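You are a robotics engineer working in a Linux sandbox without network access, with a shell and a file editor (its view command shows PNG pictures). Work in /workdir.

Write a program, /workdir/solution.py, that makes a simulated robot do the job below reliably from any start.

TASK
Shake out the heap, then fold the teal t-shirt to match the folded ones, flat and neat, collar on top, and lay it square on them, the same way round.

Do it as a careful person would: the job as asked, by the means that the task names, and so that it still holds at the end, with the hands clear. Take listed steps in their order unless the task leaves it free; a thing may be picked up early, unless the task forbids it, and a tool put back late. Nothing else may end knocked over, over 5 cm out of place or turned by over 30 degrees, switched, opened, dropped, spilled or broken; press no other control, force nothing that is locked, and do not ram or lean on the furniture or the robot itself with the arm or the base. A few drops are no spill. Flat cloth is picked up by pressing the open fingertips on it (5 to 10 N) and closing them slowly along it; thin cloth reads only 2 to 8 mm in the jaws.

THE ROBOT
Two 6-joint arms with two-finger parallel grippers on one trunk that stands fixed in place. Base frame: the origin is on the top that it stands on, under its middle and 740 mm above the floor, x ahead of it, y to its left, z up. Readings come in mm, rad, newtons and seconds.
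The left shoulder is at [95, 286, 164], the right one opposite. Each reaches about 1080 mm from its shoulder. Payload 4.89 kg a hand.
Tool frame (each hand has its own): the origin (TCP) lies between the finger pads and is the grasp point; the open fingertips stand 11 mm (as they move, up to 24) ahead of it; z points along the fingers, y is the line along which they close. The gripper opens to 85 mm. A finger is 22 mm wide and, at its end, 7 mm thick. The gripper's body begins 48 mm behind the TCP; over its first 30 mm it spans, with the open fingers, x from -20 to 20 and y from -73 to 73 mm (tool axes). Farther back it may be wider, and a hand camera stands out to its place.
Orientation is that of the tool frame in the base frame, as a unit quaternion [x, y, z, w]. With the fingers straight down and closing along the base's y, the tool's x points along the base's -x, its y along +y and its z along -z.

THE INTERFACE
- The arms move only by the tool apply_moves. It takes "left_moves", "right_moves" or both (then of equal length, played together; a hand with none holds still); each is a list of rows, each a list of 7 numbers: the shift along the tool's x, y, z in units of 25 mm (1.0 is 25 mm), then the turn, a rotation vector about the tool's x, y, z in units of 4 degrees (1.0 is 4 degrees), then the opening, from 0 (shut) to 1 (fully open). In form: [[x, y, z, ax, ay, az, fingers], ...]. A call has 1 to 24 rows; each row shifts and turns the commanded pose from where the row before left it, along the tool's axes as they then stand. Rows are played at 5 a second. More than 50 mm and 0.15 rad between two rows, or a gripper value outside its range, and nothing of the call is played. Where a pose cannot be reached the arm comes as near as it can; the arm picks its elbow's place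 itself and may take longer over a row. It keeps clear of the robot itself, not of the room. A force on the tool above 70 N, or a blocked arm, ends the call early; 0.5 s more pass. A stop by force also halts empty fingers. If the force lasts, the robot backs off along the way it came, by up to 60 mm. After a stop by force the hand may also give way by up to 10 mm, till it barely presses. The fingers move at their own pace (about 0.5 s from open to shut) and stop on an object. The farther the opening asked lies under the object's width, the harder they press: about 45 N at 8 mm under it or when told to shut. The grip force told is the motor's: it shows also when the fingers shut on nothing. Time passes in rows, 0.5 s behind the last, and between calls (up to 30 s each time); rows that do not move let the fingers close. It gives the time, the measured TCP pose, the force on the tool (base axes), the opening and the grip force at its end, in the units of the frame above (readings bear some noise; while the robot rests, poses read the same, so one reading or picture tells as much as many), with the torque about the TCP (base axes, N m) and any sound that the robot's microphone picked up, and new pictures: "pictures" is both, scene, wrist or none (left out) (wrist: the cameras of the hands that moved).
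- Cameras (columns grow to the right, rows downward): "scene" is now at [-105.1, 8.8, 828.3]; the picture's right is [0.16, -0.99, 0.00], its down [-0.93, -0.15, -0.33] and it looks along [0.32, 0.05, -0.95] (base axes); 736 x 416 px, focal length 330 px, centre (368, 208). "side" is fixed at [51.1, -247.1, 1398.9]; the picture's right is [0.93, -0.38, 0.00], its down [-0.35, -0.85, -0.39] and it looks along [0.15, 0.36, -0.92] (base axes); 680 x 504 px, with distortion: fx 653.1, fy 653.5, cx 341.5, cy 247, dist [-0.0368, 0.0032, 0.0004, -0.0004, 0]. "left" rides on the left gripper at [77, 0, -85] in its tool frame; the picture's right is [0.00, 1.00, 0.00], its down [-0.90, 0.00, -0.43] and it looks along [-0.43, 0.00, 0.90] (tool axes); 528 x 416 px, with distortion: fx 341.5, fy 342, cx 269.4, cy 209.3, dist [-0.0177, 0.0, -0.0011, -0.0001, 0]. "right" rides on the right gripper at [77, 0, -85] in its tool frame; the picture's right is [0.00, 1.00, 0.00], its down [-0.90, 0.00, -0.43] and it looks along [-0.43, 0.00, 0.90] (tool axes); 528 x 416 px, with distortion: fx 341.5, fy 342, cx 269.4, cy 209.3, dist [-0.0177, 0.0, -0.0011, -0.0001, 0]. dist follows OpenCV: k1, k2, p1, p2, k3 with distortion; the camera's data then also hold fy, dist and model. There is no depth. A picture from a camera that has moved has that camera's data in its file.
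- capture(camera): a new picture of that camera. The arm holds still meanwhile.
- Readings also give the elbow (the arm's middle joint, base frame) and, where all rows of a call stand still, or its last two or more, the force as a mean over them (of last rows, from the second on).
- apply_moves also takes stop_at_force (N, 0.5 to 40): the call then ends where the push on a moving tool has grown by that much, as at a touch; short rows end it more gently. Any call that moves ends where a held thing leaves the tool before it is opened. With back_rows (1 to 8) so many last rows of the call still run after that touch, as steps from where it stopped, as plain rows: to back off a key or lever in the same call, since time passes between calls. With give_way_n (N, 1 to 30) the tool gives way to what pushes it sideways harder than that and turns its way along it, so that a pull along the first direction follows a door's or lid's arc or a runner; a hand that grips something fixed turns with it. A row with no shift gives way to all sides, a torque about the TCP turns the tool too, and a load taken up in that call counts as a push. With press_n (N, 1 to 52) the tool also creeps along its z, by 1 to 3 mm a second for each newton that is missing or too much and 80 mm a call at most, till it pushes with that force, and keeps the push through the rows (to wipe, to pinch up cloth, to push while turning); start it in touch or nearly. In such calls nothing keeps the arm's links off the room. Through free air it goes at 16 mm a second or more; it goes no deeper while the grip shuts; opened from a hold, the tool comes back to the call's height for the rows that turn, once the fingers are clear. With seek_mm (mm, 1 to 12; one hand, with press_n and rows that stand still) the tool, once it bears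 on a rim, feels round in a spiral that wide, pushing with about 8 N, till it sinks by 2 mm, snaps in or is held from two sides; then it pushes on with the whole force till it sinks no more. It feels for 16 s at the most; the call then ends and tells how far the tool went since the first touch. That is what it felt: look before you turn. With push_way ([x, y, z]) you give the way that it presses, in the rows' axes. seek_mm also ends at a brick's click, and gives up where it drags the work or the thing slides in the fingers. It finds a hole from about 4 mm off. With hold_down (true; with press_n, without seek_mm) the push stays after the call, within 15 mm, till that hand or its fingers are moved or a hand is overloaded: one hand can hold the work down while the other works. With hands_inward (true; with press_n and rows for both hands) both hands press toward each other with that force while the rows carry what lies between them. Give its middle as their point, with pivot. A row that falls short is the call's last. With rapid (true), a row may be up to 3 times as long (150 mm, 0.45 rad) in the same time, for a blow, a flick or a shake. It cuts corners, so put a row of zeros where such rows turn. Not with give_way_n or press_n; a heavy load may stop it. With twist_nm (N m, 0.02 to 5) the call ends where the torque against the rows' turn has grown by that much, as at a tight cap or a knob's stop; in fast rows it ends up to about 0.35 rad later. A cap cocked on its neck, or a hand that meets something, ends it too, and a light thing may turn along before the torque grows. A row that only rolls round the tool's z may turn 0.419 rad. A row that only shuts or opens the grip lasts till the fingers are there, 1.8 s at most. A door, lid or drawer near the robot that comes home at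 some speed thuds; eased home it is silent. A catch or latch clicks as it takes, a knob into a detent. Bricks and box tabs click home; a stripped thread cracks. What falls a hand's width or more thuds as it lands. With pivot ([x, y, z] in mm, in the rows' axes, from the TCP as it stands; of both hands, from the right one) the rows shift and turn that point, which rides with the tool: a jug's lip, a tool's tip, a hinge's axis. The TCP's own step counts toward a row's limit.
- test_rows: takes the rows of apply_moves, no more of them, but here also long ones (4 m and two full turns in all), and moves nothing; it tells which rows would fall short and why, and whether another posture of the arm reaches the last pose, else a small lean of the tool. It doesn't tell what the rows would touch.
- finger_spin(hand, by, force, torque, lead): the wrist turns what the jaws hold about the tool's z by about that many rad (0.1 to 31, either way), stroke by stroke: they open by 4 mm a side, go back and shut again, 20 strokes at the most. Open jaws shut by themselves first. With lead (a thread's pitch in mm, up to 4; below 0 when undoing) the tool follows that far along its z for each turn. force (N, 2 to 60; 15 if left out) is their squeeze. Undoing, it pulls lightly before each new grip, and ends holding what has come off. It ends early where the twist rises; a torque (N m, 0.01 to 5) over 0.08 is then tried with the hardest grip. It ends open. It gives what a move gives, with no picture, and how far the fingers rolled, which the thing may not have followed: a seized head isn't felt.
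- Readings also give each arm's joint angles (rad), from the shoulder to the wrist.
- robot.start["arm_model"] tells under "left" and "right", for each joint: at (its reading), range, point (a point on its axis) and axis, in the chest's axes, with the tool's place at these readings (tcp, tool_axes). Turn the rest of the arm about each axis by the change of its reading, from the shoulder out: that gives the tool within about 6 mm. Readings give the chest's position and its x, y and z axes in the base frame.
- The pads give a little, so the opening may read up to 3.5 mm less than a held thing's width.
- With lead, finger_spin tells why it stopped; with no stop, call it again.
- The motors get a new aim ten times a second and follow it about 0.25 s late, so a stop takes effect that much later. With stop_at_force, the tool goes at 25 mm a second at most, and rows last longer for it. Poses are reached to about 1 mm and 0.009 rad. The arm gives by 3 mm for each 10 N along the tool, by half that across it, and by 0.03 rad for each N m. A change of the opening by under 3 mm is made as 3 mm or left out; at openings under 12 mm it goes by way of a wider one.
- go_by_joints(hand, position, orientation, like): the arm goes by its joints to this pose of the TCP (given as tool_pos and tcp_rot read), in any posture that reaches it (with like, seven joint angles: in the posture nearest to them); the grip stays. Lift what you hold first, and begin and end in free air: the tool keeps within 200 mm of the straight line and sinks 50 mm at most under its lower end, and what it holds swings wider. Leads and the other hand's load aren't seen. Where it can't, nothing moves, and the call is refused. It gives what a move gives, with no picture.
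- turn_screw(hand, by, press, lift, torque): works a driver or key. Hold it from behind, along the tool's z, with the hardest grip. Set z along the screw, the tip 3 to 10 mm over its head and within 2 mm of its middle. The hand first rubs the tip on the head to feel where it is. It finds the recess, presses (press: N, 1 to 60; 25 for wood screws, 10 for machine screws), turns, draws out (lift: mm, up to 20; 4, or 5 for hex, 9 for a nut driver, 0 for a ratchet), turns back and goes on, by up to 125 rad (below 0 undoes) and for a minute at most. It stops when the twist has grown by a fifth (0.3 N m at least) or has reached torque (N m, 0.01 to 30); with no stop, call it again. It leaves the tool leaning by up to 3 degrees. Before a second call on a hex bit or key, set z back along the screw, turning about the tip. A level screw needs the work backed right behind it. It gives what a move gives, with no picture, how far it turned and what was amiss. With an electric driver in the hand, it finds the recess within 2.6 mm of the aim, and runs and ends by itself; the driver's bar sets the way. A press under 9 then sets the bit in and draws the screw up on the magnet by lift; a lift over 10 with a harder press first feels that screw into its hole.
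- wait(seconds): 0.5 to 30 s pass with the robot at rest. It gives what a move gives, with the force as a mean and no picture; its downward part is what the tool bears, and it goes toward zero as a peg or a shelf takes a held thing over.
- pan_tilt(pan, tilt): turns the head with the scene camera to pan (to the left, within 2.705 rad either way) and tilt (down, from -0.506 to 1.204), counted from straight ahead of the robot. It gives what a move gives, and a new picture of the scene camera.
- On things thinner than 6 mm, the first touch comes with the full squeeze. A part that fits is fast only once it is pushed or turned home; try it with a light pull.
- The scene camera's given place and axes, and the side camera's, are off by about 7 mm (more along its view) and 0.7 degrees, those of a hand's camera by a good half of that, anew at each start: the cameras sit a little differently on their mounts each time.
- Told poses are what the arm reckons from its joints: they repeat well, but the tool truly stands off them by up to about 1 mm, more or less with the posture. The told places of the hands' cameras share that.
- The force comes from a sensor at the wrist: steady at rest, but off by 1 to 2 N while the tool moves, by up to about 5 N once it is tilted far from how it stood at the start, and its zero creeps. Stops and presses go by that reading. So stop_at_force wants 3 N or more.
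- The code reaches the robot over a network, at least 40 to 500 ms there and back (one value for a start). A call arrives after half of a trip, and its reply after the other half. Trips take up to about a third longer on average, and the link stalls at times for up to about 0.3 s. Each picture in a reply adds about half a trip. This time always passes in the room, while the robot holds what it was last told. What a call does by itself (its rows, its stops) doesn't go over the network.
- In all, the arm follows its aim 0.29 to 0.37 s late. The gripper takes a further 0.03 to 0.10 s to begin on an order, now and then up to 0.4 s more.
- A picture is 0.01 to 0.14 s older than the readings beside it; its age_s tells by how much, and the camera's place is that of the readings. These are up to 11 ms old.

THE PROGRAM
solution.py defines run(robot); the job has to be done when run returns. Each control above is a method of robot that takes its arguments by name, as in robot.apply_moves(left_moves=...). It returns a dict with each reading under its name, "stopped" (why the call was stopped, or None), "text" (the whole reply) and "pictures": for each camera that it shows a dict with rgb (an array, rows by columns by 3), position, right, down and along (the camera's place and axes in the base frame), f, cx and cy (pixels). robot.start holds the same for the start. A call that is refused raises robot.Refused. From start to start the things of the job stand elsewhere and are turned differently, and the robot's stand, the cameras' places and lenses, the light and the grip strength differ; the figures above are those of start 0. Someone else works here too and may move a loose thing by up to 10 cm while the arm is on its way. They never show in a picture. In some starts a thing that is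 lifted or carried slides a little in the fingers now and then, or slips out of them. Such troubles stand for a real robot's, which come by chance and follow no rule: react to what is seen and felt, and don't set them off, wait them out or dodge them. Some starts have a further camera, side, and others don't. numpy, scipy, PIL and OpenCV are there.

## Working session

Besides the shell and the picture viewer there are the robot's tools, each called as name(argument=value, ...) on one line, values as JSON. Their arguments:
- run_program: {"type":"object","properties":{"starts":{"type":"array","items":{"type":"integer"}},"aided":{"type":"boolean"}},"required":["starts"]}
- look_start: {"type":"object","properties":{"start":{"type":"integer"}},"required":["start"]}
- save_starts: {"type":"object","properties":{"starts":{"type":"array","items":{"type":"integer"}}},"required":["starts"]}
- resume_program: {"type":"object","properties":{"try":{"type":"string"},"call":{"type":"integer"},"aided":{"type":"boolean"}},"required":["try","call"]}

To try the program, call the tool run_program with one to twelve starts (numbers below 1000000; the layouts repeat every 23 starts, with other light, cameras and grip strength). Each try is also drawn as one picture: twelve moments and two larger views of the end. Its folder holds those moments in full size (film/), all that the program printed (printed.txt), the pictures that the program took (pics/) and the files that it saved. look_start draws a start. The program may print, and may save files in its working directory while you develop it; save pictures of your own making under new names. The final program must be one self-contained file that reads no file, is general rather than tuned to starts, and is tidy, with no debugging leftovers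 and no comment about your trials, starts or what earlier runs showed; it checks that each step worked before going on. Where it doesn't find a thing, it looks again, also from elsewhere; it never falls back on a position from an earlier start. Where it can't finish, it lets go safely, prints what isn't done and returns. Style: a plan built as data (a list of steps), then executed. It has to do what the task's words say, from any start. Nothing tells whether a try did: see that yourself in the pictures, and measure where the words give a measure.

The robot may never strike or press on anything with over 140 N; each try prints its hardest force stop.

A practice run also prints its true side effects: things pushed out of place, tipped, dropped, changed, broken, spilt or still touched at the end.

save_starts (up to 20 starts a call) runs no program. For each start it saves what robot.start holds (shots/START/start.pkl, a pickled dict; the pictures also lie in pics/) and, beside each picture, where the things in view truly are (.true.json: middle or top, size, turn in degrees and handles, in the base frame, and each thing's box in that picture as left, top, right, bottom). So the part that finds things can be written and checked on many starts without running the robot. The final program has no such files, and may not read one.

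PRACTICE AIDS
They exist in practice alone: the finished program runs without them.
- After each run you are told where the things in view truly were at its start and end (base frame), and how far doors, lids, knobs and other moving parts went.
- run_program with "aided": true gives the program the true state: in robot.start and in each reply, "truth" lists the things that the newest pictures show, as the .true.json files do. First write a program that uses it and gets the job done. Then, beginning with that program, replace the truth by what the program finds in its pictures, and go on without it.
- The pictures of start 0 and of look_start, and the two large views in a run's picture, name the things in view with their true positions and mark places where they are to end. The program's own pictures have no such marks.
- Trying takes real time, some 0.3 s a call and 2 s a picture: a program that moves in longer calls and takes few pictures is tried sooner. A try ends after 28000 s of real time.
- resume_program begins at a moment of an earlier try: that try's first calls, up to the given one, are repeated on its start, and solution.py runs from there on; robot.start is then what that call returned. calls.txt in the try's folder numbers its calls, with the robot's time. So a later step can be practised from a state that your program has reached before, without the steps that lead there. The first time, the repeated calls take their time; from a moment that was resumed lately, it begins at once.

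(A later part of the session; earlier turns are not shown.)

```bash
cd /workdir; cat src/i_ways.py
```

```text
# ---------------------------------------------------------------- the ways that the job needs
# Where both hands hold one edge, the way on the left of their frame comes first.

PINCH_OPENING, PINCH_FORCE = 42.0, 7.0
HANG_HEIGHT, FULL_STRETCH, FAR_END, TRAIL_HALF = 520.0, 285.0, 200.0, 235.0
FOLD_LINE, FOLD_TAPER, FOLD_ROLL, FOLD_LEAN = 102.0, 0.012, 7.0, 0.6
HEM_OVER, STACK_HALF, SHIRT_HANG, PACKET_HANG, LANDING_AT = 27.0, 80.0, 445.0, 219.0, -116.0
PUSH_LEAN, PUSH_RUN_UP, PUSH_HEIGHT = 0.2, 24.0, 3.4
# A pinch at the folded hem: its turn, and how far it lies inside the hem and inside the side.
HEM_PINCHES = ((0.0, 9.0, 24.0), (np.pi / 4, 10.0, 11.0), (np.pi / 2, 13.0, 7.0))
EDGE_TURNS, TURNS_ROUND, EITHER_WAY = (0.0, 0.35, -0.35), (0.0, 0.8, -0.8, 1.57), (0.0, np.pi)
SPREAD_ENDS = ((-260, 230), (-260, 150), (-260, 105), (-160, 130), (-90, 130), (-30, 130), (30, 130))

Hold = collections.namedtuple("Hold", "frame half height yaws")
Take = collections.namedtuple("Take", "grips yaws turns inward")


def reversal(frame):
    """Half a turn for a frame that points back at the robot, else none."""
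    return np.pi * (np.cos(frame.angle) < -0.3)


def hands_for(frame):
    """The hands that work on the left and on the right of a frame."""
    return HANDS[::-1] if reversal(frame) else HANDS


def corner_turns(sense):
    """A corner may be pinched across either of its edges, or between them."""
    return tuple(sense * np.pi / 4 * np.arange(3))


def pinch_at(point, yaw, height=3.0):
    return Station(at(point, height), yaw, pinch=True)


def hold_of(points, height, yaws):
    """The hold of two hands at these points, the left one first."""
    span = points[0] - points[1]
    return Hold(Frame(np.mean(points, 0), bearing(span) - np.pi / 2), norm(span[:2]) / 2, height, np.array(yaws))


def squared(yaws, frame):
    """The yaws nearest to these with which the fingers close along a frame's first axis."""
    return yaws + wrap(2 * (frame.angle + np.pi / 2 - np.array(yaws))) / 2


def abreast(frame, yaws, stops):
    """Ways of both hands side by side. A stop is (along, height, half span, wrists' lean apart, fingers' lean ahead)."""
    return [[Station(at(frame([along, side * half]), height), yaw, np.array([0.3 * apart + ahead, -side * apart]) @ frame.axes)
             for along, height, half, apart, ahead in stops] for side, yaw in zip((1, -1), yaws)]


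def chained(*pairs):
    return [[station for pair in pairs for station in pair[k]] for k in range(2)]


def swung(start, end, apart=0.25):
    """Ways that carry both hands from one hold to another."""
    turn = wrap(end.frame.angle - start.frame.angle)
    pairs = []
    for share in np.linspace(0, 1, 3 + int(max(abs(turn), *abs(end.yaws - start.yaws)) / 0.9)):
        origin, half, height, yaws = ((1 - share) * a + share * b for a, b in
                                      zip((start.frame.origin, *start[1:]), (end.frame.origin, *end[1:])))
        pairs.append(abreast(Frame(origin, start.frame.angle + share * turn), yaws, [(0, height, half, 0.1 + (apart - 0.1) * share, 0)]))
    return chained(*pairs)


def leaving(way, toward):
    """A way with a last station that draws the opened fingers off the cloth."""
    return way + [way[-1]._replace(tip=way[-1].tip + at(25 * toward, 65))]


def laden(ways, beyond, length, floor):
    """The ways of two hands with cloth of a length hanging between them and some way beyond."""
    loads = []
    for left, right in zip(*ways):
        tops = np.linspace(left.tip, right.tip, 9) + np.outer(np.linspace(beyond, -beyond, 9), unit(left.tip - right.tip))
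        loads.append((tops - 50 * UP, np.c_[tops[:, :2], np.maximum(floor + 20, tops[:, 2] - length + 20)], np.full(9, 20.0)))
    return [[station._replace(load=load) for station, load in zip(way, loads)] for way in ways]


def first_plan(site, options, hands=None):
    """The cost and the poses of the first of several (penalty, ways, turns) that fits."""
    for penalty, ways, turns in options:
        cost, poses = site.plan(ways, turns, hands)
        if poses:
            return cost + penalty, poses
    return 100.0, None


def trail_way(trail, pinch):
    """From a pinch to hanging the shirt from one hand, and on to laying it down in a line, its lowest tip first."""
    top = trail([-TRAIL_HALF - 30, 0])
    stops = (at(0.7 * pinch.tip[:2] + 0.3 * top, 330), at(top, 590), at(trail([-15, 0]), 305), at(trail([TRAIL_HALF, 0]), 25))
    return leaving([pinch] + [Station(stop, pinch.yaw) for stop in stops], trail.axes[0])


def hanging_ways(start, frame, yaws, half, stretched):
    """From a hold on points twice half apart to hanging the shirt over a frame with slack, and on to a stretch."""
    high = Hold(frame, np.clip(half - 8, 70, stretched - 30), HANG_HEIGHT, np.array(yaws))
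    return chained(swung(start, high), abreast(frame, yaws, [(0, HANG_HEIGHT, stretched, 0.25, 0)]))


def lane_ways(lane, half, start, yaws):
    """From a hold to hanging the shirt over the lane."""
    return hanging_ways(start, Frame(lane([FAR_END - 70, 0]), lane.angle), yaws, half, FULL_STRETCH)


def spreading_ways(lane, yaws, half, end, end_half):
    """Lays the hanging shirt down toward the robot, so that what hangs lowest lies at the lane's far end."""
    start = FAR_END + HANG_HEIGHT - np.interp(half, [180, 250], [480, 385])
    end, end_half = max(end, start - HANG_HEIGHT + 25), min(half, end_half)
    halves = (half, min(half, end_half + 100), min(half, end_half + 15), end_half)
    stops = [(along, HANG_HEIGHT - start + along, span, 0.2, 0) for along, span in zip(np.linspace(start, end, 4), halves)]
    return [leaving(way, -lane.axes[0]) for way in abreast(lane, yaws, stops + [(end, 20, end_half, 0.15, 0)])]


def spreading_options(site, lane, yaws, half):
    """The spreading ways that end on the free table and keep the cloth off the posts, with their ranks by length."""
    for rank, end in enumerate(SPREAD_ENDS):
        ways = spreading_ways(lane, yaws, half, *end)
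        spans = np.linspace(*([station.tip for station in way[:-1]] for way in ways), 12)
        if sample(site.posts, spans).min() > 25 and sample(site.free, spans[[0, -1], -1]).min() > 15:
            yield rank, ways


def bed_ways(bed, yaws, half):
    """Lays the shirt that hangs by its shoulders on its bed, hem first."""
    end = 236 - 0.43 * half
    high = abreast(bed, yaws, [(end - SHIRT_HANG, SHIRT_HANG + 20, half, 0.2, 0), (end - 240, 300, half, 0.2, 0)])
    low = abreast(bed, yaws, [(end - 120, 200, half, 0.15, -0.1), (end - 38, 92, half, 0.1, -0.35), (end, 14, half, 0.05, -0.5)])
    return [leaving(way, bed.axes[0]) for way in chained(laden(high, 175 - half, SHIRT_HANG, 0), low)]


def shoulder_ways(bed, half, start, yaws):
    """From a hold on the shoulders to hanging the shirt over its bed and laying it there."""
    return chained(hanging_ways(start, Frame(bed([-40, 0]), bed.angle), yaws, half, 215), bed_ways(bed, yaws, half))


def plan_lift(site, take, frame, onward):
    """Poses for a take and for the ways onward(frame, half, hold, yaws) from it, or None.

    Where the arms would have to cross and the take has an inward way, one hand first carries its grip round the
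    other one: its poses come first."""
    grips, yaws, turns, inward = take
    start, hands = hold_of(grips, 130, yaws), hands_for(frame)
    half, square = start.half, squared(yaws, start.frame)
    pinches = [[pinch_at(grip, yaw)] for grip, yaw in zip(grips, yaws)]
    if abs(wrap(start.frame.angle - reversal(frame))) < 2.1:
        _, poses = site.plan(chained(pinches, onward(frame, half, start, square + wrap(frame.angle - start.frame.angle))), turns, hands)
        if poses:
            return None, poses
    found = []
    for first, second in ((0, 1), (1, 0)) if inward is not None else ():
        points, halfway, left_turns = np.array(grips), np.array(yaws), list(turns)
        points[first] = grips[second] + 170 * inward
        angle = hold_of(points, 0, yaws).frame.angle
        turn = wrap(angle - start.frame.angle) + wrap(frame.angle - angle)
        halfway[first] += turn / 2
        ways = onward(frame, half, hold_of(points, 130, halfway), square + turn)
        carried = [Station(at(grips[first], 100), yaws[first]), Station(at(points[first], 130), halfway[first])]
        _, lead = site.plan([pinches[first] + carried + ways[first][1:]], [turns[first]], (HANDS[first],))
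        if lead and abs(wrap(angle)) < 2.1:
            left_turns[first] = (yaw_of(lead[HANDS[first]][0][1]) - yaws[first],)
            cost, poses = site.plan(chained([ways[k][:1] if k == first else pinches[k] for k in range(2)], ways), left_turns, HANDS)
            if poses:
                found.append((cost, first, {hand: stops[:2] + poses[hand][:1] for hand, stops in lead.items()}, poses))
    return min(found)[2:] if found else None


def fold_way(start, end, yaw, rest_height):
    """Carries an edge over in an arc a little flatter than the flap's own."""
    toward, length = unit(end - start), norm(end - start)
    top = 0.36 * length
    arc = ((0.17, 0.7 * top + 6, -0.2), (0.5, top + 6, 0.2), (0.8, 0.6 * top + rest_height, 0.7), (1, rest_height, 1))
    return leaving([pinch_at(start, yaw)] + [Station(at(start + share * length * toward, z), yaw, -toward * FOLD_LEAN * lean)
                                             for share, z, lean in arc], toward)


def side_ways(shirt, side, grips):
    """Folds the points grips of one side, as (along, out), over the fold line; with the turns that their pinches allow."""
    line = Frame((0, FOLD_LINE + FOLD_ROLL), FOLD_TAPER)
    return ([fold_way(*shirt(np.array([grip, line(line.local(grip) * [1, -1])]) * [1, side]), shirt.angle, 16) for grip in grips],
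            [corner_turns(side) if along < -190 else EDGE_TURNS for along, _ in grips])


def plan_half_fold(site, shirt, corners, top):
    """Folds the hem, pinched near its corners, up to the top."""
    def way(corner, turn, along, inward):
        side = np.sign(corner[1])
        grip = corner + [along, -side * inward]
        return fold_way(shirt(grip), shirt([top + HEM_OVER - along, grip[1]]), shirt.angle + np.pi / 2 - side * turn, 26)

    pairs = sorted((left[0] + right[0], left, right) for left, right in itertools.product(HEM_PINCHES, repeat=2))
    return first_plan(site, ((turns, [way(corner, *pinch) for corner, pinch in zip(corners, pair)], None) for turns, *pair in pairs))


def stack_ways(fold, pile, most_lean):
    """Turns the packet over like a page, from the frame at the middle of its fold onto the pile."""
    yaws, landing = np.full(2, fold.angle + np.pi / 2), Frame(pile([LANDING_AT, 0]), pile.angle)
    turned = yaws + wrap(pile.angle - fold.angle)
    taken = abreast(fold, yaws, [(10, 12, STACK_HALF, 0.1, 0.24), (74, 170, STACK_HALF, 0.1, 0)])
    carried = swung(Hold(Frame(fold([124, 0]), fold.angle), STACK_HALF, 335, yaws),
                    Hold(Frame(landing([140, 0]), pile.angle), STACK_HALF, 335, turned), 0.1)
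    laid = abreast(landing, turned, [(along * PACKET_HANG, PILE_TOP + up * PACKET_HANG, STACK_HALF, 0.1, -most_lean * lean) for along, up, lean in
                                     ((0, 1.14, 0.3), (0.12, 0.92, 0.4), (0.5, 0.64, 0.6), (0.84, 0.28, 0.85), (1, 0.08, 1))])
    return [leaving([way[0]._replace(pinch=True, load=None)] + way[1:], pile.axes[0])
            for way in laden(chained(taken, carried, laid), 8, PACKET_HANG, PILE_TOP)]


def plan_stack(site, fold):
    options = itertools.product((None, [(0.0, -0.6), (0.0, 0.6)]), (FOLD_LEAN, 0.0))
    return first_plan(site, ((rank, stack_ways(fold, site.pile, lean), turns) for rank, (turns, lean) in enumerate(options)))


def plan_push(site, origin, shift):
    """Poses in which both open fingertips of a hand shove the board from an origin along one of its axes, or None."""
    way, best = unit(shift), (LEAST_ROOM, None)
    edge = origin - abs(site.pile.axes @ way) @ BOARD_HALF * way
    start, end = edge - PUSH_RUN_UP * way, edge + shift - 5 * way
    if sample(site.posts, np.linspace(start, end)[:, None] + np.outer([-46, 46], perp(way))).min() < 25:
        return None
    for hand, flip in itertools.product(HANDS, EITHER_WAY):
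        axes = fingers_down(bearing(way) + flip, PUSH_LEAN, bearing(way))
        poses = [(at(spot, height) - OPEN_TIP_AHEAD * axes[:, 2], axes) for spot, height in
                 ((start, 130), (start, PUSH_HEIGHT), (end, PUSH_HEIGHT), (end - 15 * way, 15), (end - 30 * way, 130))]
        q = inverse(hand, *through(poses, 6))
        room = min(own_room(hand, q).min(), room_between(links_at(hand, q), links_at(OTHER[hand], PARKED[OTHER[hand]])).min())
        if room > best[0] and np.abs(np.diff(q, axis=0)).max() < 1:
            best = (room, {hand: poses})
    return best[1]


def plan_pushes(site, goal, slack=15.0):
    """The pushes, two at most, that take the board from its place to near a goal, or None."""
    shifts = [length * axis for length, axis in zip(site.pile.local(goal), site.pile.axes) if abs(length) > slack]
    for order in (shifts, shifts[::-1]):
        origins = site.pile.origin + np.cumsum([np.zeros(2), *order], 0)
        pushes = [site.bears(origin + shift) and plan_push(site, origin, shift) for origin, shift in zip(origins, order)]
        if all(pushes):
            return pushes
    return None


# ---------------------------------------------------------------- choosing where to work

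WORK_MIDDLE, HEADINGS = np.array([330.0, 0.0]), np.radians(np.arange(-75, 76, 5))
SLEEVE_GRIPS = np.array([[120.0, 251.0], [85.0, 229.0], [165.0, 192.0], [50.0, 205.0], [20.0, 163.0], [-20.0, 161.0]])
CORNER_GRIP, SHOULDER_GRIP = np.array([-222.0, 162.0]), np.array([180.0, 160.0])
LANE_EDGE = np.array([[FAR_END + 10, 0], [FAR_END + 10, 190], [40, 220], [-80, 140], [-220, 100], [-220, 0]])


def both_sides(points, step=None):
    points = np.atleast_2d(points) if step is None else resampled(points, step)
    return np.vstack([points, points * [1, -1]])


def spread_over(edge):
    """Points on a closed edge and all over its inside."""
    return np.vstack([edge * share for share in (1.0, 0.75, 0.5, 0.2)])


def ranked_frames(site, needs, angles, stride=3):
    """Frames that meet needs best. A need is (distances, points, margin wanted, lack that costs 1)."""
    cells = np.argwhere((site.free > 90) & (norm(GRID - WORK_MIDDLE) < 380))
    cells = cells[(cells % stride == 0).all(1)]
    origins, found = GRID[tuple(cells.T)], []
    for angle in angles:
        cost = 0.3 * (wrap(2 * angle) / 2) ** 2 + (norm(origins - WORK_MIDDLE) / 280) ** 2
        for distances, points, margin, lack in needs:
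            spots = cells[:, None] + np.round(Frame((0, 0), angle)(points) / CELL).astype(int)
            least = distances[tuple(np.clip(spots, 0, np.array(distances.shape) - 1).T)].min(0)
            cost += (np.maximum(0, margin - least) / lack) ** 2
        for _ in range(4):
            best = np.argmin(cost)
            found.append((cost[best], Frame(origins[best], angle)))
            cost = np.where(norm(origins - origins[best]) < 16, np.inf, cost)
    return sorted(found, key=lambda entry: entry[0])


def cheapest(frames, efforts, enough=4):
    """The frame that costs least once the arms' efforts there are counted in, or None."""
    found = []
    for cost, frame in frames[:120]:
        if len(found) >= enough or (found and cost > min(found)[0] - 0.5):
            break
        for effort in efforts(frame):
            cost += 0.25 * effort
            if effort >= 100:
                break
        else:
            found.append((cost, len(found), frame))
    return min(found)[2] if found else None


def lane_frames(site, stride=3):
    edge, far = both_sides(LANE_EDGE, 35), both_sides(LANE_EDGE[:3], 35)
    needs = [(site.table, edge, 22, 20), (site.board, far, 25, 35), (site.board, edge, 0, 45),
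             (site.posts, spread_over(far), 70, 35), (site.posts, spread_over(edge), 0, 60), (site.posts, both_sides(SPREAD_ENDS[3]), 120, 60)]
    return ranked_frames(site, needs, HEADINGS[abs(HEADINGS) < 1.1], stride)


def bed_frames(site, stride=3):
    body, sleeves, strip = both_sides(HALF_EDGE[8:], 30), both_sides(HALF_EDGE[4:9], 30), rim(np.array([234.0, 112.0]), 30)
    grips = both_sides([SHOULDER_GRIP, CORNER_GRIP])
    needs = [(site.table, np.vstack([body, grips]), 25, 15), (site.table, both_sides(HALF_EDGE[2]), -10, 15), (site.table, sleeves, 0, 50),
             (site.board, strip, 4, 10), (site.board, body, 5, 25), (site.board, sleeves, 5, 120), (site.board, grips, 30, 15),
             (site.posts, spread_over(np.vstack([body, sleeves])), 10, 5), (site.free, np.vstack([body, sleeves]), 45, 70)]
    return ranked_frames(site, needs, HEADINGS + reversal(site.pile), stride)


def choose_lane(site):
    """Where the shirt is shaken out and spread."""
    def efforts(lane):
        yaws, grips = np.full(2, lane.angle + np.pi / 2), lane(both_sides([FAR_END - 30, 160]))
        pinches = [[pinch_at(grip, yaws[0])] for grip in grips]
        yield site.plan(chained(pinches, lane_ways(lane, 160, hold_of(grips, 130, yaws), yaws)), [EDGE_TURNS] * 2, HANDS)[0]
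        for half in (160, 270):
            yield first_plan(site, ((0.7 * rank, ways, [EITHER_WAY] * 2) for rank, ways in spreading_options(site, lane, yaws, half)), HANDS)[0]

    return cheapest(lane_frames(site), efforts)


def choose_trail(site, lane):
    """Where the shirt is laid down in a line; the frame's first axis points the way of the hand, toward the pile's side."""
    def directed(frame):
        return Frame(frame.origin, frame.angle + np.copysign(np.pi / 2, frame.local(site.pile.origin)[1]))

    def efforts(frame):
        yaws, grips = np.full(2, frame.angle), frame(both_sides([0, TRAIL_HALF]))
        yield site.plan([trail_way(directed(frame), pinch_at(directed(frame)([-120, 0]), frame.angle))], [TURNS_ROUND])[0]
        pinches = [[pinch_at(grip, frame.angle)] for grip in grips]
        yield site.plan(chained(pinches, lane_ways(lane, TRAIL_HALF, hold_of(grips, 130, yaws), yaws)), [TURNS_ROUND] * 2, HANDS)[0]

    line = both_sides(np.array([[0, 0], [0, TRAIL_HALF]]), 40)
    best = cheapest(ranked_frames(site, [(site.free, line, 100, 30)], HEADINGS[abs(HEADINGS) < 1.1]), efforts, 2)
    return best and directed(best)


def choose_bed(site):
    """Where the shirt is laid flat and folded."""
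    def efforts(bed):
        yaws, hands = np.full(2, bed.angle + np.pi / 2), hands_for(bed)
        yield site.plan(bed_ways(bed, yaws, 170), [EITHER_WAY] * 2, hands)[0]
        yield plan_half_fold(site, bed, both_sides([-240.0, 108.0]), 234)[0]
        yield plan_stack(site, Frame(bed([15, 0]), bed.angle))[0]
        for side in (1, -1):
            free = [grip for grip in SLEEVE_GRIPS if site.pinch_turns(bed(grip * [1, side]), bed.angle)]
            yield first_plan(site, ((2 * rank, *side_ways(bed, side, [grip, CORNER_GRIP])) for rank, grip in enumerate(free[:3])))[0]
        retake = [[pinch_at(grip, yaws[0]), Station(at(grip, 130), yaws[0])] for grip in bed(both_sides(SHOULDER_GRIP))]
        yield min(6, site.plan(retake, [EDGE_TURNS] * 2, hands)[0])

    return cheapest(bed_frames(site), efforts)


def roomy_sites(site):
    """The site as it is and as it would be with the board pushed aside, the one with most room for least pushing first."""
    found = []
    for offset in itertools.product(range(-240, 241, 60), repeat=2):
        goal = site.pile(offset)
        if norm(goal - WORK_MIDDLE) + 1 > norm(site.pile.origin - WORK_MIDDLE) and plan_pushes(site, goal) is not None:
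            moved = Site(site.table, Frame(goal, site.pile.angle))
            if plan_pushes(moved, site.pile.origin) is not None:
                reach = max(norm(goal - SHOULDER[hand][:2]) for hand in HANDS)
                found.append((bed_frames(moved, 8)[0][0] + lane_frames(moved, 8)[0][0] + 0.8 * np.count_nonzero(offset)
                              + norm(offset) / 400 + (max(0, reach - 950) / 40) ** 2, len(found), moved))
    return [moved for _, _, moved in sorted(found)]
```

```bash
cd /workdir; cat src/j_job.py
```

```text
# ---------------------------------------------------------------- the job

BODY = both_sides(HALF_EDGE[8:11], 12)
HEM = resampled(np.array([[-240.0, 150.0], [-240.0, -150.0]]), 12)
SHOULDERS = both_sides(HALF_EDGE[:5], 12)
ENDS = np.vstack([HEM, SHOULDERS])[abs(np.vstack([HEM, SHOULDERS])[:, 1]) < 85]
OPEN_SIDE, FOLDED_SIDE = resampled(HALF_EDGE[8:11], 10), Frame((0, FOLD_LINE), FOLD_TAPER)(np.outer(range(-220, 160, 10), [1, 0]))
STICKS_OUT, SLEEVES_OUT = FOLD_LINE + 38, 188.0
MOST_GUESSES, MOST_LAYS, ROPE_AREA = 5, 3, 5e4

# How far from the neck, along the edge, the shoulders are taken: to spread the shirt, to lay it on its bed,
# and to do that again where the collar has flopped over.
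WIDE_ARCS, LAY_ARCS, NARROW_ARCS = (235, 210, 185, 150), (180, 165, 195, 150), (160, 145, 130)
# Half spans of the hanging shirt: held by its hem, and the least when held by a side or across.
HEM_HALVES, SIDE_HALF, ACROSS_HALF = (133.0, 193.0), 176.0, 205.0
# The distances between two corners that suit the top edge from the neck to a sleeve's end.
SLEEVE_TOP = (226.0, 265.0)

# How the shirt last hung: by what, whether it was laid face up (None if not known), at which half span,
# over which frame it was laid and where the left and the right hand let go.
Hung = collections.namedtuple("Hung", "by face_up half frame ends", defaults=(None, None, None, None))


class Spoilt(Trouble):
    """The shirt lies so that trying the same step again is of no use."""


class Sight:
    """The shirt as it was seen from above."""

    def __init__(self, view, cloth):
        self.view, self.cloth = view, cloth
        self.line, self.depth, self.clear = outline(cloth), depth_in(cloth), depth_in(view.seen)
        self.bends = bends(self.line)

    def grip_at(self, index, reach=26.0):
        """A place for a pinch inside a point of the outline: the middle of the cloth within reach of it."""
        return GRID[self.cloth & (norm(GRID - self.line[index]) < reach)].mean(0)

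    def yaw_at(self, index):
        return bearing(self.line[(index + 8) % len(self.line)] - self.line[index - 8])

    def face_up(self, rim_width=8.0):
        """Whether some of the print shows, leaving a rim out."""
        return area((self.depth > rim_width) & self.view.seen & ~self.view.teal & ~self.view.wood) > 300

    def sides(self, middle, arc, face_up=False):
        """The indices that far along the outline from an index: the one on the wearer's left first, where that is the neck."""
        return [(middle + side * int(arc / CELL)) % len(self.line) for side in ((-1, 1) if face_up else (1, -1))]

    def peaks(self, score, apart):
        """Indices on the outline with the highest scores, each well apart from those before it."""
        while np.isfinite(score.max()):
            index = int(np.argmax(score))
            yield index
            score = np.where(norm(self.line - self.line[index]) < apart, -np.inf, score)

    def tips(self, reach, count):
        """Indices of the sharp corners that reach farthest."""
        return list(itertools.islice(self.peaks(reach + 35 * np.minimum(self.bends, 1.6), 35), count))


class Worker(Eyes):
    """Finds the shirt on the table and handles it."""

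    def __init__(self, robot):
        super().__init__(robot)
        self.site = self.trail = self.lane = self.bed = self.sight = self.region = None
        self.lowest = 0.0

    def cloth_in(self, view, near):
        """The shirt's mask in a view: the teal near a place that is not the pile's."""
        cloths = [blob for blob in blobs(solid(view.hide(self.site.pile_box)) & (self.site.table > -120)) if area(blob) > 2500]
        if not cloths:
            raise Trouble("the shirt is not seen")
        return max(cloths, key=lambda blob: area(blob & (norm(GRID - near) < 300)) + 0.01 * area(blob))

    def expect(self, frame, shape, lowest=0.0):
        """Notes where the shirt is being laid, and on which side of the frame its part that hung lowest will lie."""
        points = frame(resampled(np.vstack([shape, shape[:1]]), 70))
        self.region, self.lowest = points[sample(self.site.table, points) > -40], frame.angle + lowest

    def see(self, height=4.0):
        """The shirt, seen anew unless it has not been touched since."""
        if self.sight is None:
            if self.region is None:
                self.travel(ASIDE, opening=dict.fromkeys(HANDS, 1.0))
                rough = self.cloth_in(self.head_view((300, 0, 0), 15.0), self.lane.origin)
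                self.region = outline(grown(hull(rough), 60), 70)
            points, self.region = self.region, None
            view = self.look(points, height)
            cloth = self.cloth_in(view, points.mean(0))
            unseen = grown(cloth, 8) & ~view.seen & (self.site.free > 12) & (self.site.board > 30)
            if area(unseen) > 500:
                view.add(self.look(GRID[unseen].mean(0) + rim(np.array([120, 120]), 60), height).hide(self.site.pile_box))
                cloth = self.cloth_in(view, points.mean(0))
            self.sight, self.region = Sight(view, cloth), outline(grown(hull(cloth), 30), 70)
        return self.sight

    def locate_pile(self, table, places, top=PILE_TOP):
        for place in places:
            pile = measure_pile(self.look(place + rim(PILE_HALF + 45, 60), top - 5))
            if pile is not None:
                self.site = Site(table, pile)
                self.keep_off = self.site.pile_rods
                return
        raise Trouble("the pile is not seen")

    def holds(self, hand):
        return self.opening[hand] == 0 and self.width(hand) > 1.0

    def check_hold(self, hands):
        if not all(self.holds(hand) for hand in hands):
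            raise Trouble("the cloth is not in the fingers")

    def approach(self, poses, others=ASIDE, floor=120.0):
        """Brings the opened fingers down to the first of each hand's poses."""
        if not poses:
            raise Trouble("the arms have no room to take the cloth there")
        self.sight = None
        hover = {hand: (stops[0][0] + HOVER * UP, stops[0][1]) for hand, stops in poses.items()}
        self.travel({**others, **hover}, floor, opening=dict.fromkeys(poses, PINCH_OPENING / 85))
        self.go(legs(poses, None, 1))

    def squeeze(self, hands, anchor=None):
        """Presses the fingertips on the cloth and shuts them; the finger nearer to an anchor point stays where it is."""
        rows, widths = {}, np.linspace(PINCH_OPENING, 20.0, 4) if anchor is None else np.linspace(PINCH_OPENING, 12.5, 5)
        for hand in hands:
            side = 0 if anchor is None else np.sign(self.axes(hand)[:2, 1] @ (anchor - self.tip(hand)[:2]))
            closing = [[0, side * (widths[0] - widths[1]) / 50, 0, 0, 0, 0, width / 85] for width in widths]
            rows[hand] = [[0] * 6 + [widths[0] / 85], *closing, [0] * 7]
        self.send(rows, press_n=PINCH_FORCE)
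        self.check_hold(hands)

    def pinch(self, poses, anchor=None, **options):
        """Pinches the cloth at the first of each hand's poses, and returns the rest of them."""
        self.approach(poses, **options)
        self.squeeze(poses, anchor)
        return legs(poses, 1)

    def take(self, lead, poses):
        """Pinches the cloth with both hands, one of them first where it has a lead; returns the rest of the poses."""
        if lead:
            self.go(self.pinch(lead), speed=200)
            self.pinch({hand: stops for hand, stops in poses.items() if hand not in lead}, others={}, floor=200.0)
        else:
            self.pinch(poses)
        return legs(poses, 1)

    def put(self, poses, speed):
        """Carries the cloth through the poses, lets go at the last but one and draws off toward the last."""
        self.go(legs(poses, None, -1), speed=speed)
        self.grip(dict.fromkeys(poses, 0.4))
        with contextlib.suppress(Trouble):
            self.go(legs(poses, -1))

    def shake(self, hands, way, slack=np.zeros(3)):
        """Swings the hands to and fro along a level direction, after each has given the cloth some slack."""
        stroke = at(90 * way, 30)
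        if self.track_room(self.lines({hand: [(self.place(hand) + stroke, self.axes(hand))] for hand in hands})) < 0:
            stroke = -80 * UP
        shifts = [0 * stroke] + [stroke, 0 * stroke, -stroke, 0 * stroke] * 2 + [0 * stroke] * 2
        self.send({hand: [[*self.axes(hand).T @ shift / 25, 0, 0, 0, 0] for shift in [-SIDE[hand] * slack] + shifts]
                   for hand in hands}, rapid=True)
        self.check_hold(hands)

    def hang(self, poses):
        """Lifts the shirt through the poses, draws it taut on the way to the last of them and shakes it.

        Returns half the span at which it was taut."""
        self.go(legs(poses, None, -1), speed=350)
        self.check_hold(HANDS)
        self.go(legs(poses, -1), stop_at_force=3, speed=60)
        self.check_hold(HANDS)
        span = self.tip("left") - self.tip("right")
        self.shake(HANDS, -perp(unit(span[:2])), 10 * unit(span))
        return norm(span) / 2

    def lay(self, poses):
        self.go(legs(poses, None, 1), rest=3)
        self.check_hold(HANDS)
        self.put(legs(poses, 1), 240)

    def lay_line(self, poses):
        """Hangs the shirt from one hand, shakes it and lays it along the trail."""
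        self.go(legs(poses, None, 2), speed=400)
        self.check_hold(poses)
        self.expect(self.trail, CORNERS * [TRAIL_HALF + 50, 110], np.pi)
        self.shake(poses, self.trail.axes[0])
        self.put(legs(poses, 2), 300)

    def push(self, poses):
        """Sets the open fingertips down beside the board and shoves it along."""
        (hand, (above, down, *_)), = poses.items()
        self.travel({**ASIDE, hand: above}, 160.0, opening=dict.fromkeys(HANDS, 1.0))
        self.go({hand: [(down[0] + 70 * UP, down[1])]})
        self.go({hand: [down]}, stop_at_force=8)
        landed = self.place(hand)[2] < down[0][2] + 2.5
        if landed:
            self.go(legs(poses, 2, 3), stop_at_force=30)
        self.go({hand: [(place + at((self.place(hand) - poses[hand][2][0])[:2], 0), axes) for place, axes in poses[hand][3:]]})
        if not landed:
            raise Trouble("the fingers do not get down beside the board")

    def let_go(self):
        """Lowers what the hands hold onto the table, opens them and lifts them off it."""
        holding = tuple(hand for hand in HANDS if self.holds(hand) and self.tip(hand)[2] > 150)
        shut = [hand for hand in HANDS if self.opening[hand] < 0.9]
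        with contextlib.suppress(Trouble):
            if holding:
                self.region, self.lowest = None, self.lane.angle
                middle = np.mean([self.tip(hand)[:2] for hand in holding], 0)
                for end in (-60, 30):
                    poses = self.onward(holding, [[Station(at(0.7 * (self.tip(hand)[:2] - middle) + self.lane([along, 0]), z), self.yaw(hand))
                                                   for along, z in ((FAR_END - 80, self.tip(hand)[2]), (end, 70))] for hand in holding], TURNS_ROUND)
                    if poses:
                        self.go(poses)
                        break
        with contextlib.suppress(Trouble):
            if shut:
                self.sight = None
                self.grip(dict.fromkeys(shut, 0.5))
                self.shift({hand: max(5.0, 150 - self.tip(hand)[2]) * UP for hand in shut})
        self.unwind()


class Job(Worker):
    """The steps of the job. Each checks what it began with or left, and raises Trouble where that is amiss."""

    def __init__(self, robot):
        super().__init__(robot)
        self.home = self.aside = self.shirt = self.lift = None
        self.pushed = self.on_pile = False
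        self.guesses = self.lays = self.retry = 0
        self.hung, self.arcs = Hung("nothing"), LAY_ARCS

    def choose_places(self, site):
        self.lane, self.bed = choose_lane(site), choose_bed(site)
        self.trail = self.lane and self.bed and choose_trail(self.site, self.lane)
        return self.trail is not None

    def survey(self):
        self.keep_off = self.sight = None
        self.travel(ASIDE, opening=dict.fromkeys(HANDS, 1.0))
        view = self.head_view((300, 0, 0), 0.0)
        rough = find_pile(view.level(PILE_TOP - 5))
        self.locate_pile(find_table(view), ([] if rough is None else [rough.origin]) + [np.array([330.0, y]) for y in (400, -400, 0)])
        self.home = self.home or self.site.pile
        self.aside = next((site.pile.origin for site in roomy_sites(self.site)[:4] if self.choose_places(site)), None)
        if self.aside is None:
            raise Trouble("no place on the table is fit for folding")
        self.region = outline(grown(hull(self.cloth_in(view, self.lane.origin)), 60), 70)

    def move_board(self, goal, cloth=None):
        """Pushes the board with its pile, square to how it first stood, until it is seen near the goal."""
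        for count in range(5):
            with contextlib.suppress(Trouble) if count or self.retry else contextlib.nullcontext():
                self.locate_pile(self.site.table, [self.site.pile.origin, goal], PILE_TOP + 20 * self.on_pile)
            site = Site(self.site.table, Frame(self.site.pile.origin, self.home.angle))
            pushes = plan_pushes(site, goal) or plan_pushes(site, goal, 30.0)
            if not pushes:
                return
            (_, (start, axes), (end, _), *_), = pushes[0].values()
            if cloth and sample(cloth.depth, start + np.outer([-46, 46], axes[:, 1])).max() > -8:
                raise Spoilt("the shirt lies where the board has to be pushed")
            self.pushed = True
            self.push(pushes[0])
            self.site = Site(site.table, Frame(site.pile.origin + (end - start)[:2] * (1 - PUSH_RUN_UP / norm(end - start)), site.pile.angle))

    def make_room(self):
        if norm(self.site.pile.origin - self.aside) > 45:
            self.move_board(self.aside, self.see())
            if not self.choose_places(self.site):
                raise Trouble("there is no room for folding")
            self.aside = self.site.pile.origin

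    def put_back(self):
        if self.pushed:
            self.move_board(self.home.origin)
            if norm(self.site.pile.origin - self.home.origin) > 35:
                raise Trouble("the board is not back in its place")

    def lift_heap(self):
        """Takes the top layer near the shirt's middle, feeling down for it step by step, and shakes the shirt out from there."""
        base, self.on_pile = PILE_TOP * self.on_pile, False
        if base:
            spots = self.site.pile(self.dice.uniform(-50, 50, (12, 2)))
        else:
            depth, middle = np.minimum(self.see().depth, self.site.free - 20), GRID[self.see().cloth].mean(0)
            spots = GRID[depth >= min(45.0, 0.7 * depth.max())]
            spots = [spots[np.argmin(norm(spots - middle - self.dice.normal(size=2) * scatter))] for scatter in range(15, 75, 5)]
< truncated lines 294-346 >
...(sight, neck, [arc], order):
                yield Hung("shoulders", order > 0), take

    def hem_takes(self, sight):
        """Takes at the hem's corners, if it shows: first the one that will leave the shirt with the right face up for its bed."""
        misfit, middle, half = find_hem(sight.line, self.lowest)
        if misfit > {"shoulders": 11.0, "sleeves": 6.5}.get(self.hung.by, 5.0):
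            return
        yaw = bearing(sight.line[(middle + 50) % len(sight.line)] - sight.line[middle - 50])
        face_up, turned = self.hung.face_up, bool(reversal(self.bed))
        if face_up is None:
            flap_shows_gem = area(sight.view.purple & grown(sight.cloth, 6)) > 100
            face_up = sight.face_up(20.0) or not (flap_shows_gem or turned)
        grips = np.array([sight.grip_at(index) for index in sight.sides(middle, -half, face_up != turned)])
        for order, inward in ((1, perp(heading(yaw))), (-1, None)):
            turns = [self.site.pinch_turns(grip, yaw, corner_turns(-np.sign((grip - grips.mean(0)) @ heading(yaw)))) for grip in grips[::order]]
            if all(turns):
                yield Hung("hem"), Take(grips[::order], [yaw, yaw], turns, inward)

    def tip_takes(self, sight, by, firsts, seconds):
        """Takes at two tips, one from each list of indices."""
        left = perp(heading(self.lane.angle / 2))
        for _, *pair in sorted((i + j, first, second) for i, first in enumerate(firsts) for j, second in enumerate(seconds)):
            pair.sort(key=lambda index: -sight.line[index] @ left)
            grips, yaws = np.array([sight.grip_at(index, 30) for index in pair]), [sight.yaw_at(index) for index in pair]
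            turns = [self.site.pinch_turns(grip, yaw, TURNS_ROUND) for grip, yaw in zip(grips, yaws)]
            if all(turns) and norm(grips[0] - grips[1]) > 130:
                yield Hung(by), Take(grips, yaws, turns, None)
                if unit(grips[0] - grips[1]) @ left < 0.5:
                    yield Hung(by), Take(grips[::-1], yaws[::-1], turns[::-1], None)

    def guessed_takes(self, sight):
        """Takes for a shirt that shows neither neck nor hem, by the span at which it hung and by the shape of what hung lowest."""
        along, across = Frame((0, 0), self.lowest).local(sight.line).T
        lowest = sight.tips(along, 3)
        if self.hung.ends is not None:
            corners = [sight.tips(along + 0.7 * side * across, 2) for side in (1, -1)]
            best = [tips[0] for tips in corners]
            apart, sharp = norm(np.subtract(*sight.line[best])), sight.bends[best].min() > 0.9
            if self.hung.half > ACROSS_HALF and (apart > SLEEVE_TOP[1] or (sharp and apart < SLEEVE_TOP[0])):
                yield from self.tip_takes(sight, "corners", *corners)
            # From a sleeve's tip the edge runs straighter and flatter toward the other sleeve than toward the armpit.
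            straighter = -np.diff(norm(sight.line[sight.sides(lowest[0], 160)] - sight.line[lowest[0]]))[0]
            flatter = -np.diff(along[sight.sides(lowest[0], 130)])[0]
            if self.hung.half < SIDE_HALF and (abs(straighter) < 15 or sight.bends[lowest[0]] < 1.05):
                yield from self.wide_takes(sight, self.far_peak(sight))
            held = self.hung.ends[int(straighter + 0.25 * flatter < 0)]
            yield from self.tip_takes(sight, "sleeves", lowest[:2], sight.tips(-norm(sight.line - held), 3))
        for low in lowest:
            yield from self.tip_takes(sight, "ends", [low], sight.tips(norm(sight.line - sight.line[low]), 4))

    def takes(self, sight):
        """All takes for spreading the shirt, the most promising first, each with how it will then hang."""
        yield from self.hem_takes(sight)
        yield from self.wide_takes(sight, self.neck_in(sight))
        self.guesses += 1
        if self.guesses <= MOST_GUESSES and (self.hung.ends is None or area(sight.cloth) > ROPE_AREA):
            yield from self.guessed_takes(sight)

    def spread_once(self, sight):
        """Takes the shirt with both hands, stretches it, shakes it and spreads it on the lane."""
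        for hung, take in self.takes(sight):
            lift = plan_lift(self.site, take, self.lane, lane_ways)
            if lift:
                break
        else:
            raise Spoilt("the shirt is still tangled")
        poses = self.take(*lift)
        self.hung, self.lays = Hung("nothing"), 0
        half = self.hang(poses)
        if hung.by in ("hem", "corners"):
            hung = Hung("hem" if HEM_HALVES[0] < half < HEM_HALVES[1] else "corners")
        for share, turns in ((1.0, TURNS_ROUND[:3]), (0.8, TURNS_ROUND[:3]), (0.7, (1.5, -1.5, 2.4, -2.4, 0.0))):
            for _, ways in spreading_options(self.site, self.lane, [self.yaw(hand) for hand in HANDS], share * (half - 8)):
                poses = self.onward(HANDS, ways, turns)
                if poses:
                    self.expect(self.lane, np.vstack([LANE_EDGE, LANE_EDGE[::-1] * [1, -1]]) * [1.12, 1.25])
                    self.lay(poses)
                    self.hung = hung._replace(half=half, frame=self.lane, ends=np.array([way[-2].tip[:2] for way in ways]))
                    return
        raise Trouble("the arms have no room to spread the shirt")

    def plan_lay(self, sight):
        """Plans the lift by the shoulders that leads onto the bed, and tells whether there is one."""
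        takes = self.shoulder_takes(sight, self.neck_in(sight), self.arcs if self.lays < MOST_LAYS else ())
        self.lift = next((lift for lift in (plan_lift(self.site, take, self.bed, shoulder_ways) for take in takes) if lift), None)
        return self.lift is not None

    def spread_out(self):
        """Goes from corners to corners until the shoulders can be taken."""
        while not self.plan_lay(self.see()):
            if self.now["clock"] > TIME_LIMIT:
                raise Trouble("the time is up")
            self.spread_once(self.see())

    def lay_flat(self):
        """Takes the shirt by its shoulders, shakes it and lays it face down on its bed."""
        self.lays += 1
        poses, hands, count = self.take(*self.lift), hands_for(self.bed), len(bed_ways(self.bed, (0, 0), 0)[0])
        self.hung = Hung("nothing")
        half = self.hang(legs(poses, None, -count))
        self.expect(self.bed, EDGE * 1.06, np.pi)
        ways = bed_ways(self.bed, squared([self.yaw(hand) for hand in hands], self.bed), half - 6)
        self.lay(self.onward(hands, ways) or legs(poses, -count))
        self.shirt, self.hung = self.bed, Hung("shoulders", False, half, self.bed)

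    def in_sight(self, sight, model):
        """The points of a model of the shirt that are seen on the open table."""
        points = self.shirt(model)
        return model[(sample(self.site.free, points) > 5) & (sample(sight.clear, points) > 8)]

    def refit(self, sight, model):
        for scale in (20.0, 8.0):
            shown = self.in_sight(sight, model)
            if len(shown) < len(model) / 4:
                raise Spoilt("too little of the shirt is seen")
            self.shirt, _ = fit_edge(sight.depth, shown, self.shirt, scale)

    def flatness(self, sight):
        """How far the sides, the hem and the shoulders lie off their places, the share in creases and the sleeves' reach."""
        self.refit(sight, np.vstack([BODY, HEM, SHOULDERS]))
        off = [np.percentile([0, *abs(sample(sight.depth, self.shirt(self.in_sight(sight, model))))], 90) for model in (BODY, HEM, SHOULDERS)]
        across = self.shirt.local(sight.line)[:, 1]
        sleeves = [(side * across).max() for side in (1, -1) if len(self.in_sight(sight, np.array([[90, side * (SLEEVES_OUT + 10)]])))]
        return (*off, creases(sight.view, filled(self.shirt(CORNERS * [225, 150]))), min(sleeves, default=SLEEVES_OUT))

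    def check_flat(self):
        sight = self.see()
        sides, hem, shoulders, creased, sleeves = self.flatness(sight)
        self.arcs = NARROW_ARCS if shoulders > 18 else LAY_ARCS
        if sides > 14 or hem > 14 or shoulders > 18 or creased > 0.05 or sight.face_up():
            raise Spoilt("the shirt does not lie flat and face down")
        if sleeves < SLEEVES_OUT and self.plan_lay(sight):
            raise Spoilt("a sleeve lies under the body")

    def fold(self, poses, toward, speed):
        """Pinches an edge without drawing the shirt along, and carries it over to where a mirror shows the pinch."""
        rest = self.pinch(poses, self.shirt.origin)
        for hand, stops in rest.items():
            drift = (self.place(hand) - poses[hand][0][0])[:2]
            shares = np.minimum(1, np.arange(1, len(stops) + 1) / (len(stops) - 1))
            rest[hand] = [(place + at(drift - 2 * share * (drift @ toward) * toward, 0), axes) for (place, axes), share in zip(stops, shares)]
        self.put(rest, speed)

    def loose_grips(self, sight, side):
        """For the upper and the lower part of one side, where it sticks out beyond its fold: places to take it, best first."""
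        (along, out), found = (self.shirt.local(sight.line) * [1, side]).T, []
        for region, best, slant in ((along > -70, 112, 0.5), (along <= -70, -260, 0.25)):
            score = np.where(region & (out > STICKS_OUT), out - slant * abs(along - best), -np.inf)
            grips = (sight.grip_at(index, 22) for index in sight.peaks(score, 25))
            found.append([self.shirt.local(grip) * [1, side] for grip in
                          itertools.islice((grip for grip in grips if self.site.pinch_turns(grip, self.shirt.angle)), 4)])
        return [grips for grips in found if grips]

    def fold_side(self, side):
        """Folds the right side (-1) or, after it, the left one (1) onto the back."""
        for attempt in range(4):
            sight = self.see(8.0)
            edges = [FOLDED_SIDE if attempt else OPEN_SIDE, (FOLDED_SIDE if side > 0 else OPEN_SIDE) * [1, -1]]
            self.refit(sight, np.vstack([ENDS, *edges]) * [1, side])
            found = self.loose_grips(sight, side)
            if not found:
                return
            pairs = sorted(itertools.product(*map(enumerate, found)), key=lambda pair: sum(rank for rank, _ in pair))
            options = [[grip for _, grip in pair] for pair in pairs[:6]] + [[grip] for grips in found for grip in grips[:2]]
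            plans = filter(None, (self.site.plan(*side_ways(self.shirt, side, grips))[1] for grips in options))
            self.fold([None, *itertools.islice(plans, 1 + self.retry)][-1], self.shirt.axes[1], 140)
        raise Spoilt("the side does not stay folded")

    def box(self, sight, length):
        """The frame and the half sizes of the folded shirt, which has to be square and of about this half length."""
        frame, half, misses = fit_box(sight.line, self.shirt)
        if abs(half - [length, FOLD_LINE + 2]).max() > 16 or misses.max() > 24 or misses.min() < -32:
            raise Spoilt("the shirt is not folded square")
        return frame, half

    def fold_half(self):
        sight = self.see(8.0)
        self.shirt, half = self.box(sight, 230)
        local = self.shirt.local(sight.line)
        hem = local[local[:, 0] < 30 - half[0]]
        corners = [[hem[np.argsort(abs(hem[:, 1] - 0.78 * across))[:8], 0].mean(), across] for across in (hem[:, 1].max(), hem[:, 1].min())]
        self.fold(plan_half_fold(self.site, self.shirt, np.array(corners), local[:, 0].max())[1], self.shirt.axes[0], 160)
        self.expect(self.shirt, CORNERS * [160, 150] + [117, 0])

    def stack(self):
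        self.locate_pile(self.site.table, [self.site.pile.origin])
        packet, half = self.box(self.see(18.0), PILE_HALF[0])
        poses = self.pinch(plan_stack(self.site, Frame(packet([-half[0], 0]), packet.angle))[1], packet.origin)
        self.go(legs(poses, None, -5), speed=180, rest=2)
        self.check_hold(HANDS)
        self.on_pile = True
        self.put(legs(poses, -5), 120)

    def neatness(self):
        """Of the shirt on the pile: where its collar lies, its turn, how far its edges lie beyond the pile's and how far a part sticks out."""
        pile = self.site.pile
        view = self.look(pile(rim(PILE_HALF + 70, 60)), PILE_TOP + 15)
        cloths = blobs(solid(view) & filled(pile(CORNERS * (PILE_HALF + 120))))
        printed = cloths and find_print(view, cloths[0])
        if not printed:
            raise Spoilt("the print is not on top")
        box, half, misses = fit_box(outline(cloths[0]), pile)
        beyond = (abs(pile.local(box(CORNERS * half))) - PILE_HALF).max()
        return (*pile.local(printed(HALF_EDGE[0])), wrap(printed.angle + np.pi - pile.angle), beyond, misses.max())

    def check_stack(self):
        along, across, turn, beyond, out = self.neatness()
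        if abs(along - COLLAR_AT) > 25 or abs(across) > 24 or abs(turn) > 0.17 or beyond > 22 or out > 13:
            raise Spoilt("the shirt does not lie neatly on the pile")


Step = collections.namedtuple("Step", "name action tries back")
PLAN = [
    Step("survey the table", Job.survey, 3, "survey the table"),
    Step("shake out the heap", Job.lift_heap, 4, "survey the table"),
    Step("push the pile aside if room is short", Job.make_room, 3, "shake out the heap"),
    Step("shake it out from a tip", Job.hang_by_tip, 3, "shake out the heap"),
    Step("spread it out", Job.spread_out, 3, "shake it out from a tip"),
    Step("lay it face down", Job.lay_flat, 1, "spread it out"),
    Step("check that it lies flat", Job.check_flat, 2, "spread it out"),
    Step("fold the right side in", lambda job: job.fold_side(-1), 3, "shake out the heap"),
    Step("fold the left side in", lambda job: job.fold_side(1), 3, "shake out the heap"),
    Step("fold it in half", Job.fold_half, 3, "shake out the heap"),
    Step("lay it on the pile", Job.stack, 3, "shake out the heap"),
    Step("check it on the pile", Job.check_stack, 3, "shake out the heap"),
    Step("push the pile back", Job.put_back, 3, "push the pile back"),
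]
TIME_LIMIT, MOST_TROUBLES = 1500.0, 80


def run(robot):
    job, names = Job(robot), [step.name for step in PLAN]
    index = troubles = 0
    while index < len(PLAN) and troubles < MOST_TROUBLES and job.now["clock"] < TIME_LIMIT:
        step = PLAN[index]
        try:
            step.action(job)
            index, job.retry = index + 1, 0
        except Trouble as trouble:
            print(f"{step.name}: {trouble}")
            job.let_go()
            job.retry, troubles = job.retry + 1, troubles + 1
            if isinstance(trouble, Spoilt) or job.retry >= step.tries:
                index, job.retry = names.index(step.back), 0
    job.let_go()
    with contextlib.suppress(Trouble):
        if index < len(PLAN):
            job.retry = 1
            job.put_back()
    with contextlib.suppress(Trouble):
        job.travel(DONE, opening=dict.fromkeys(HANDS, 1.0))
    if index < len(PLAN):
        print("Not done: " + "; ".join(names[index:]))
```

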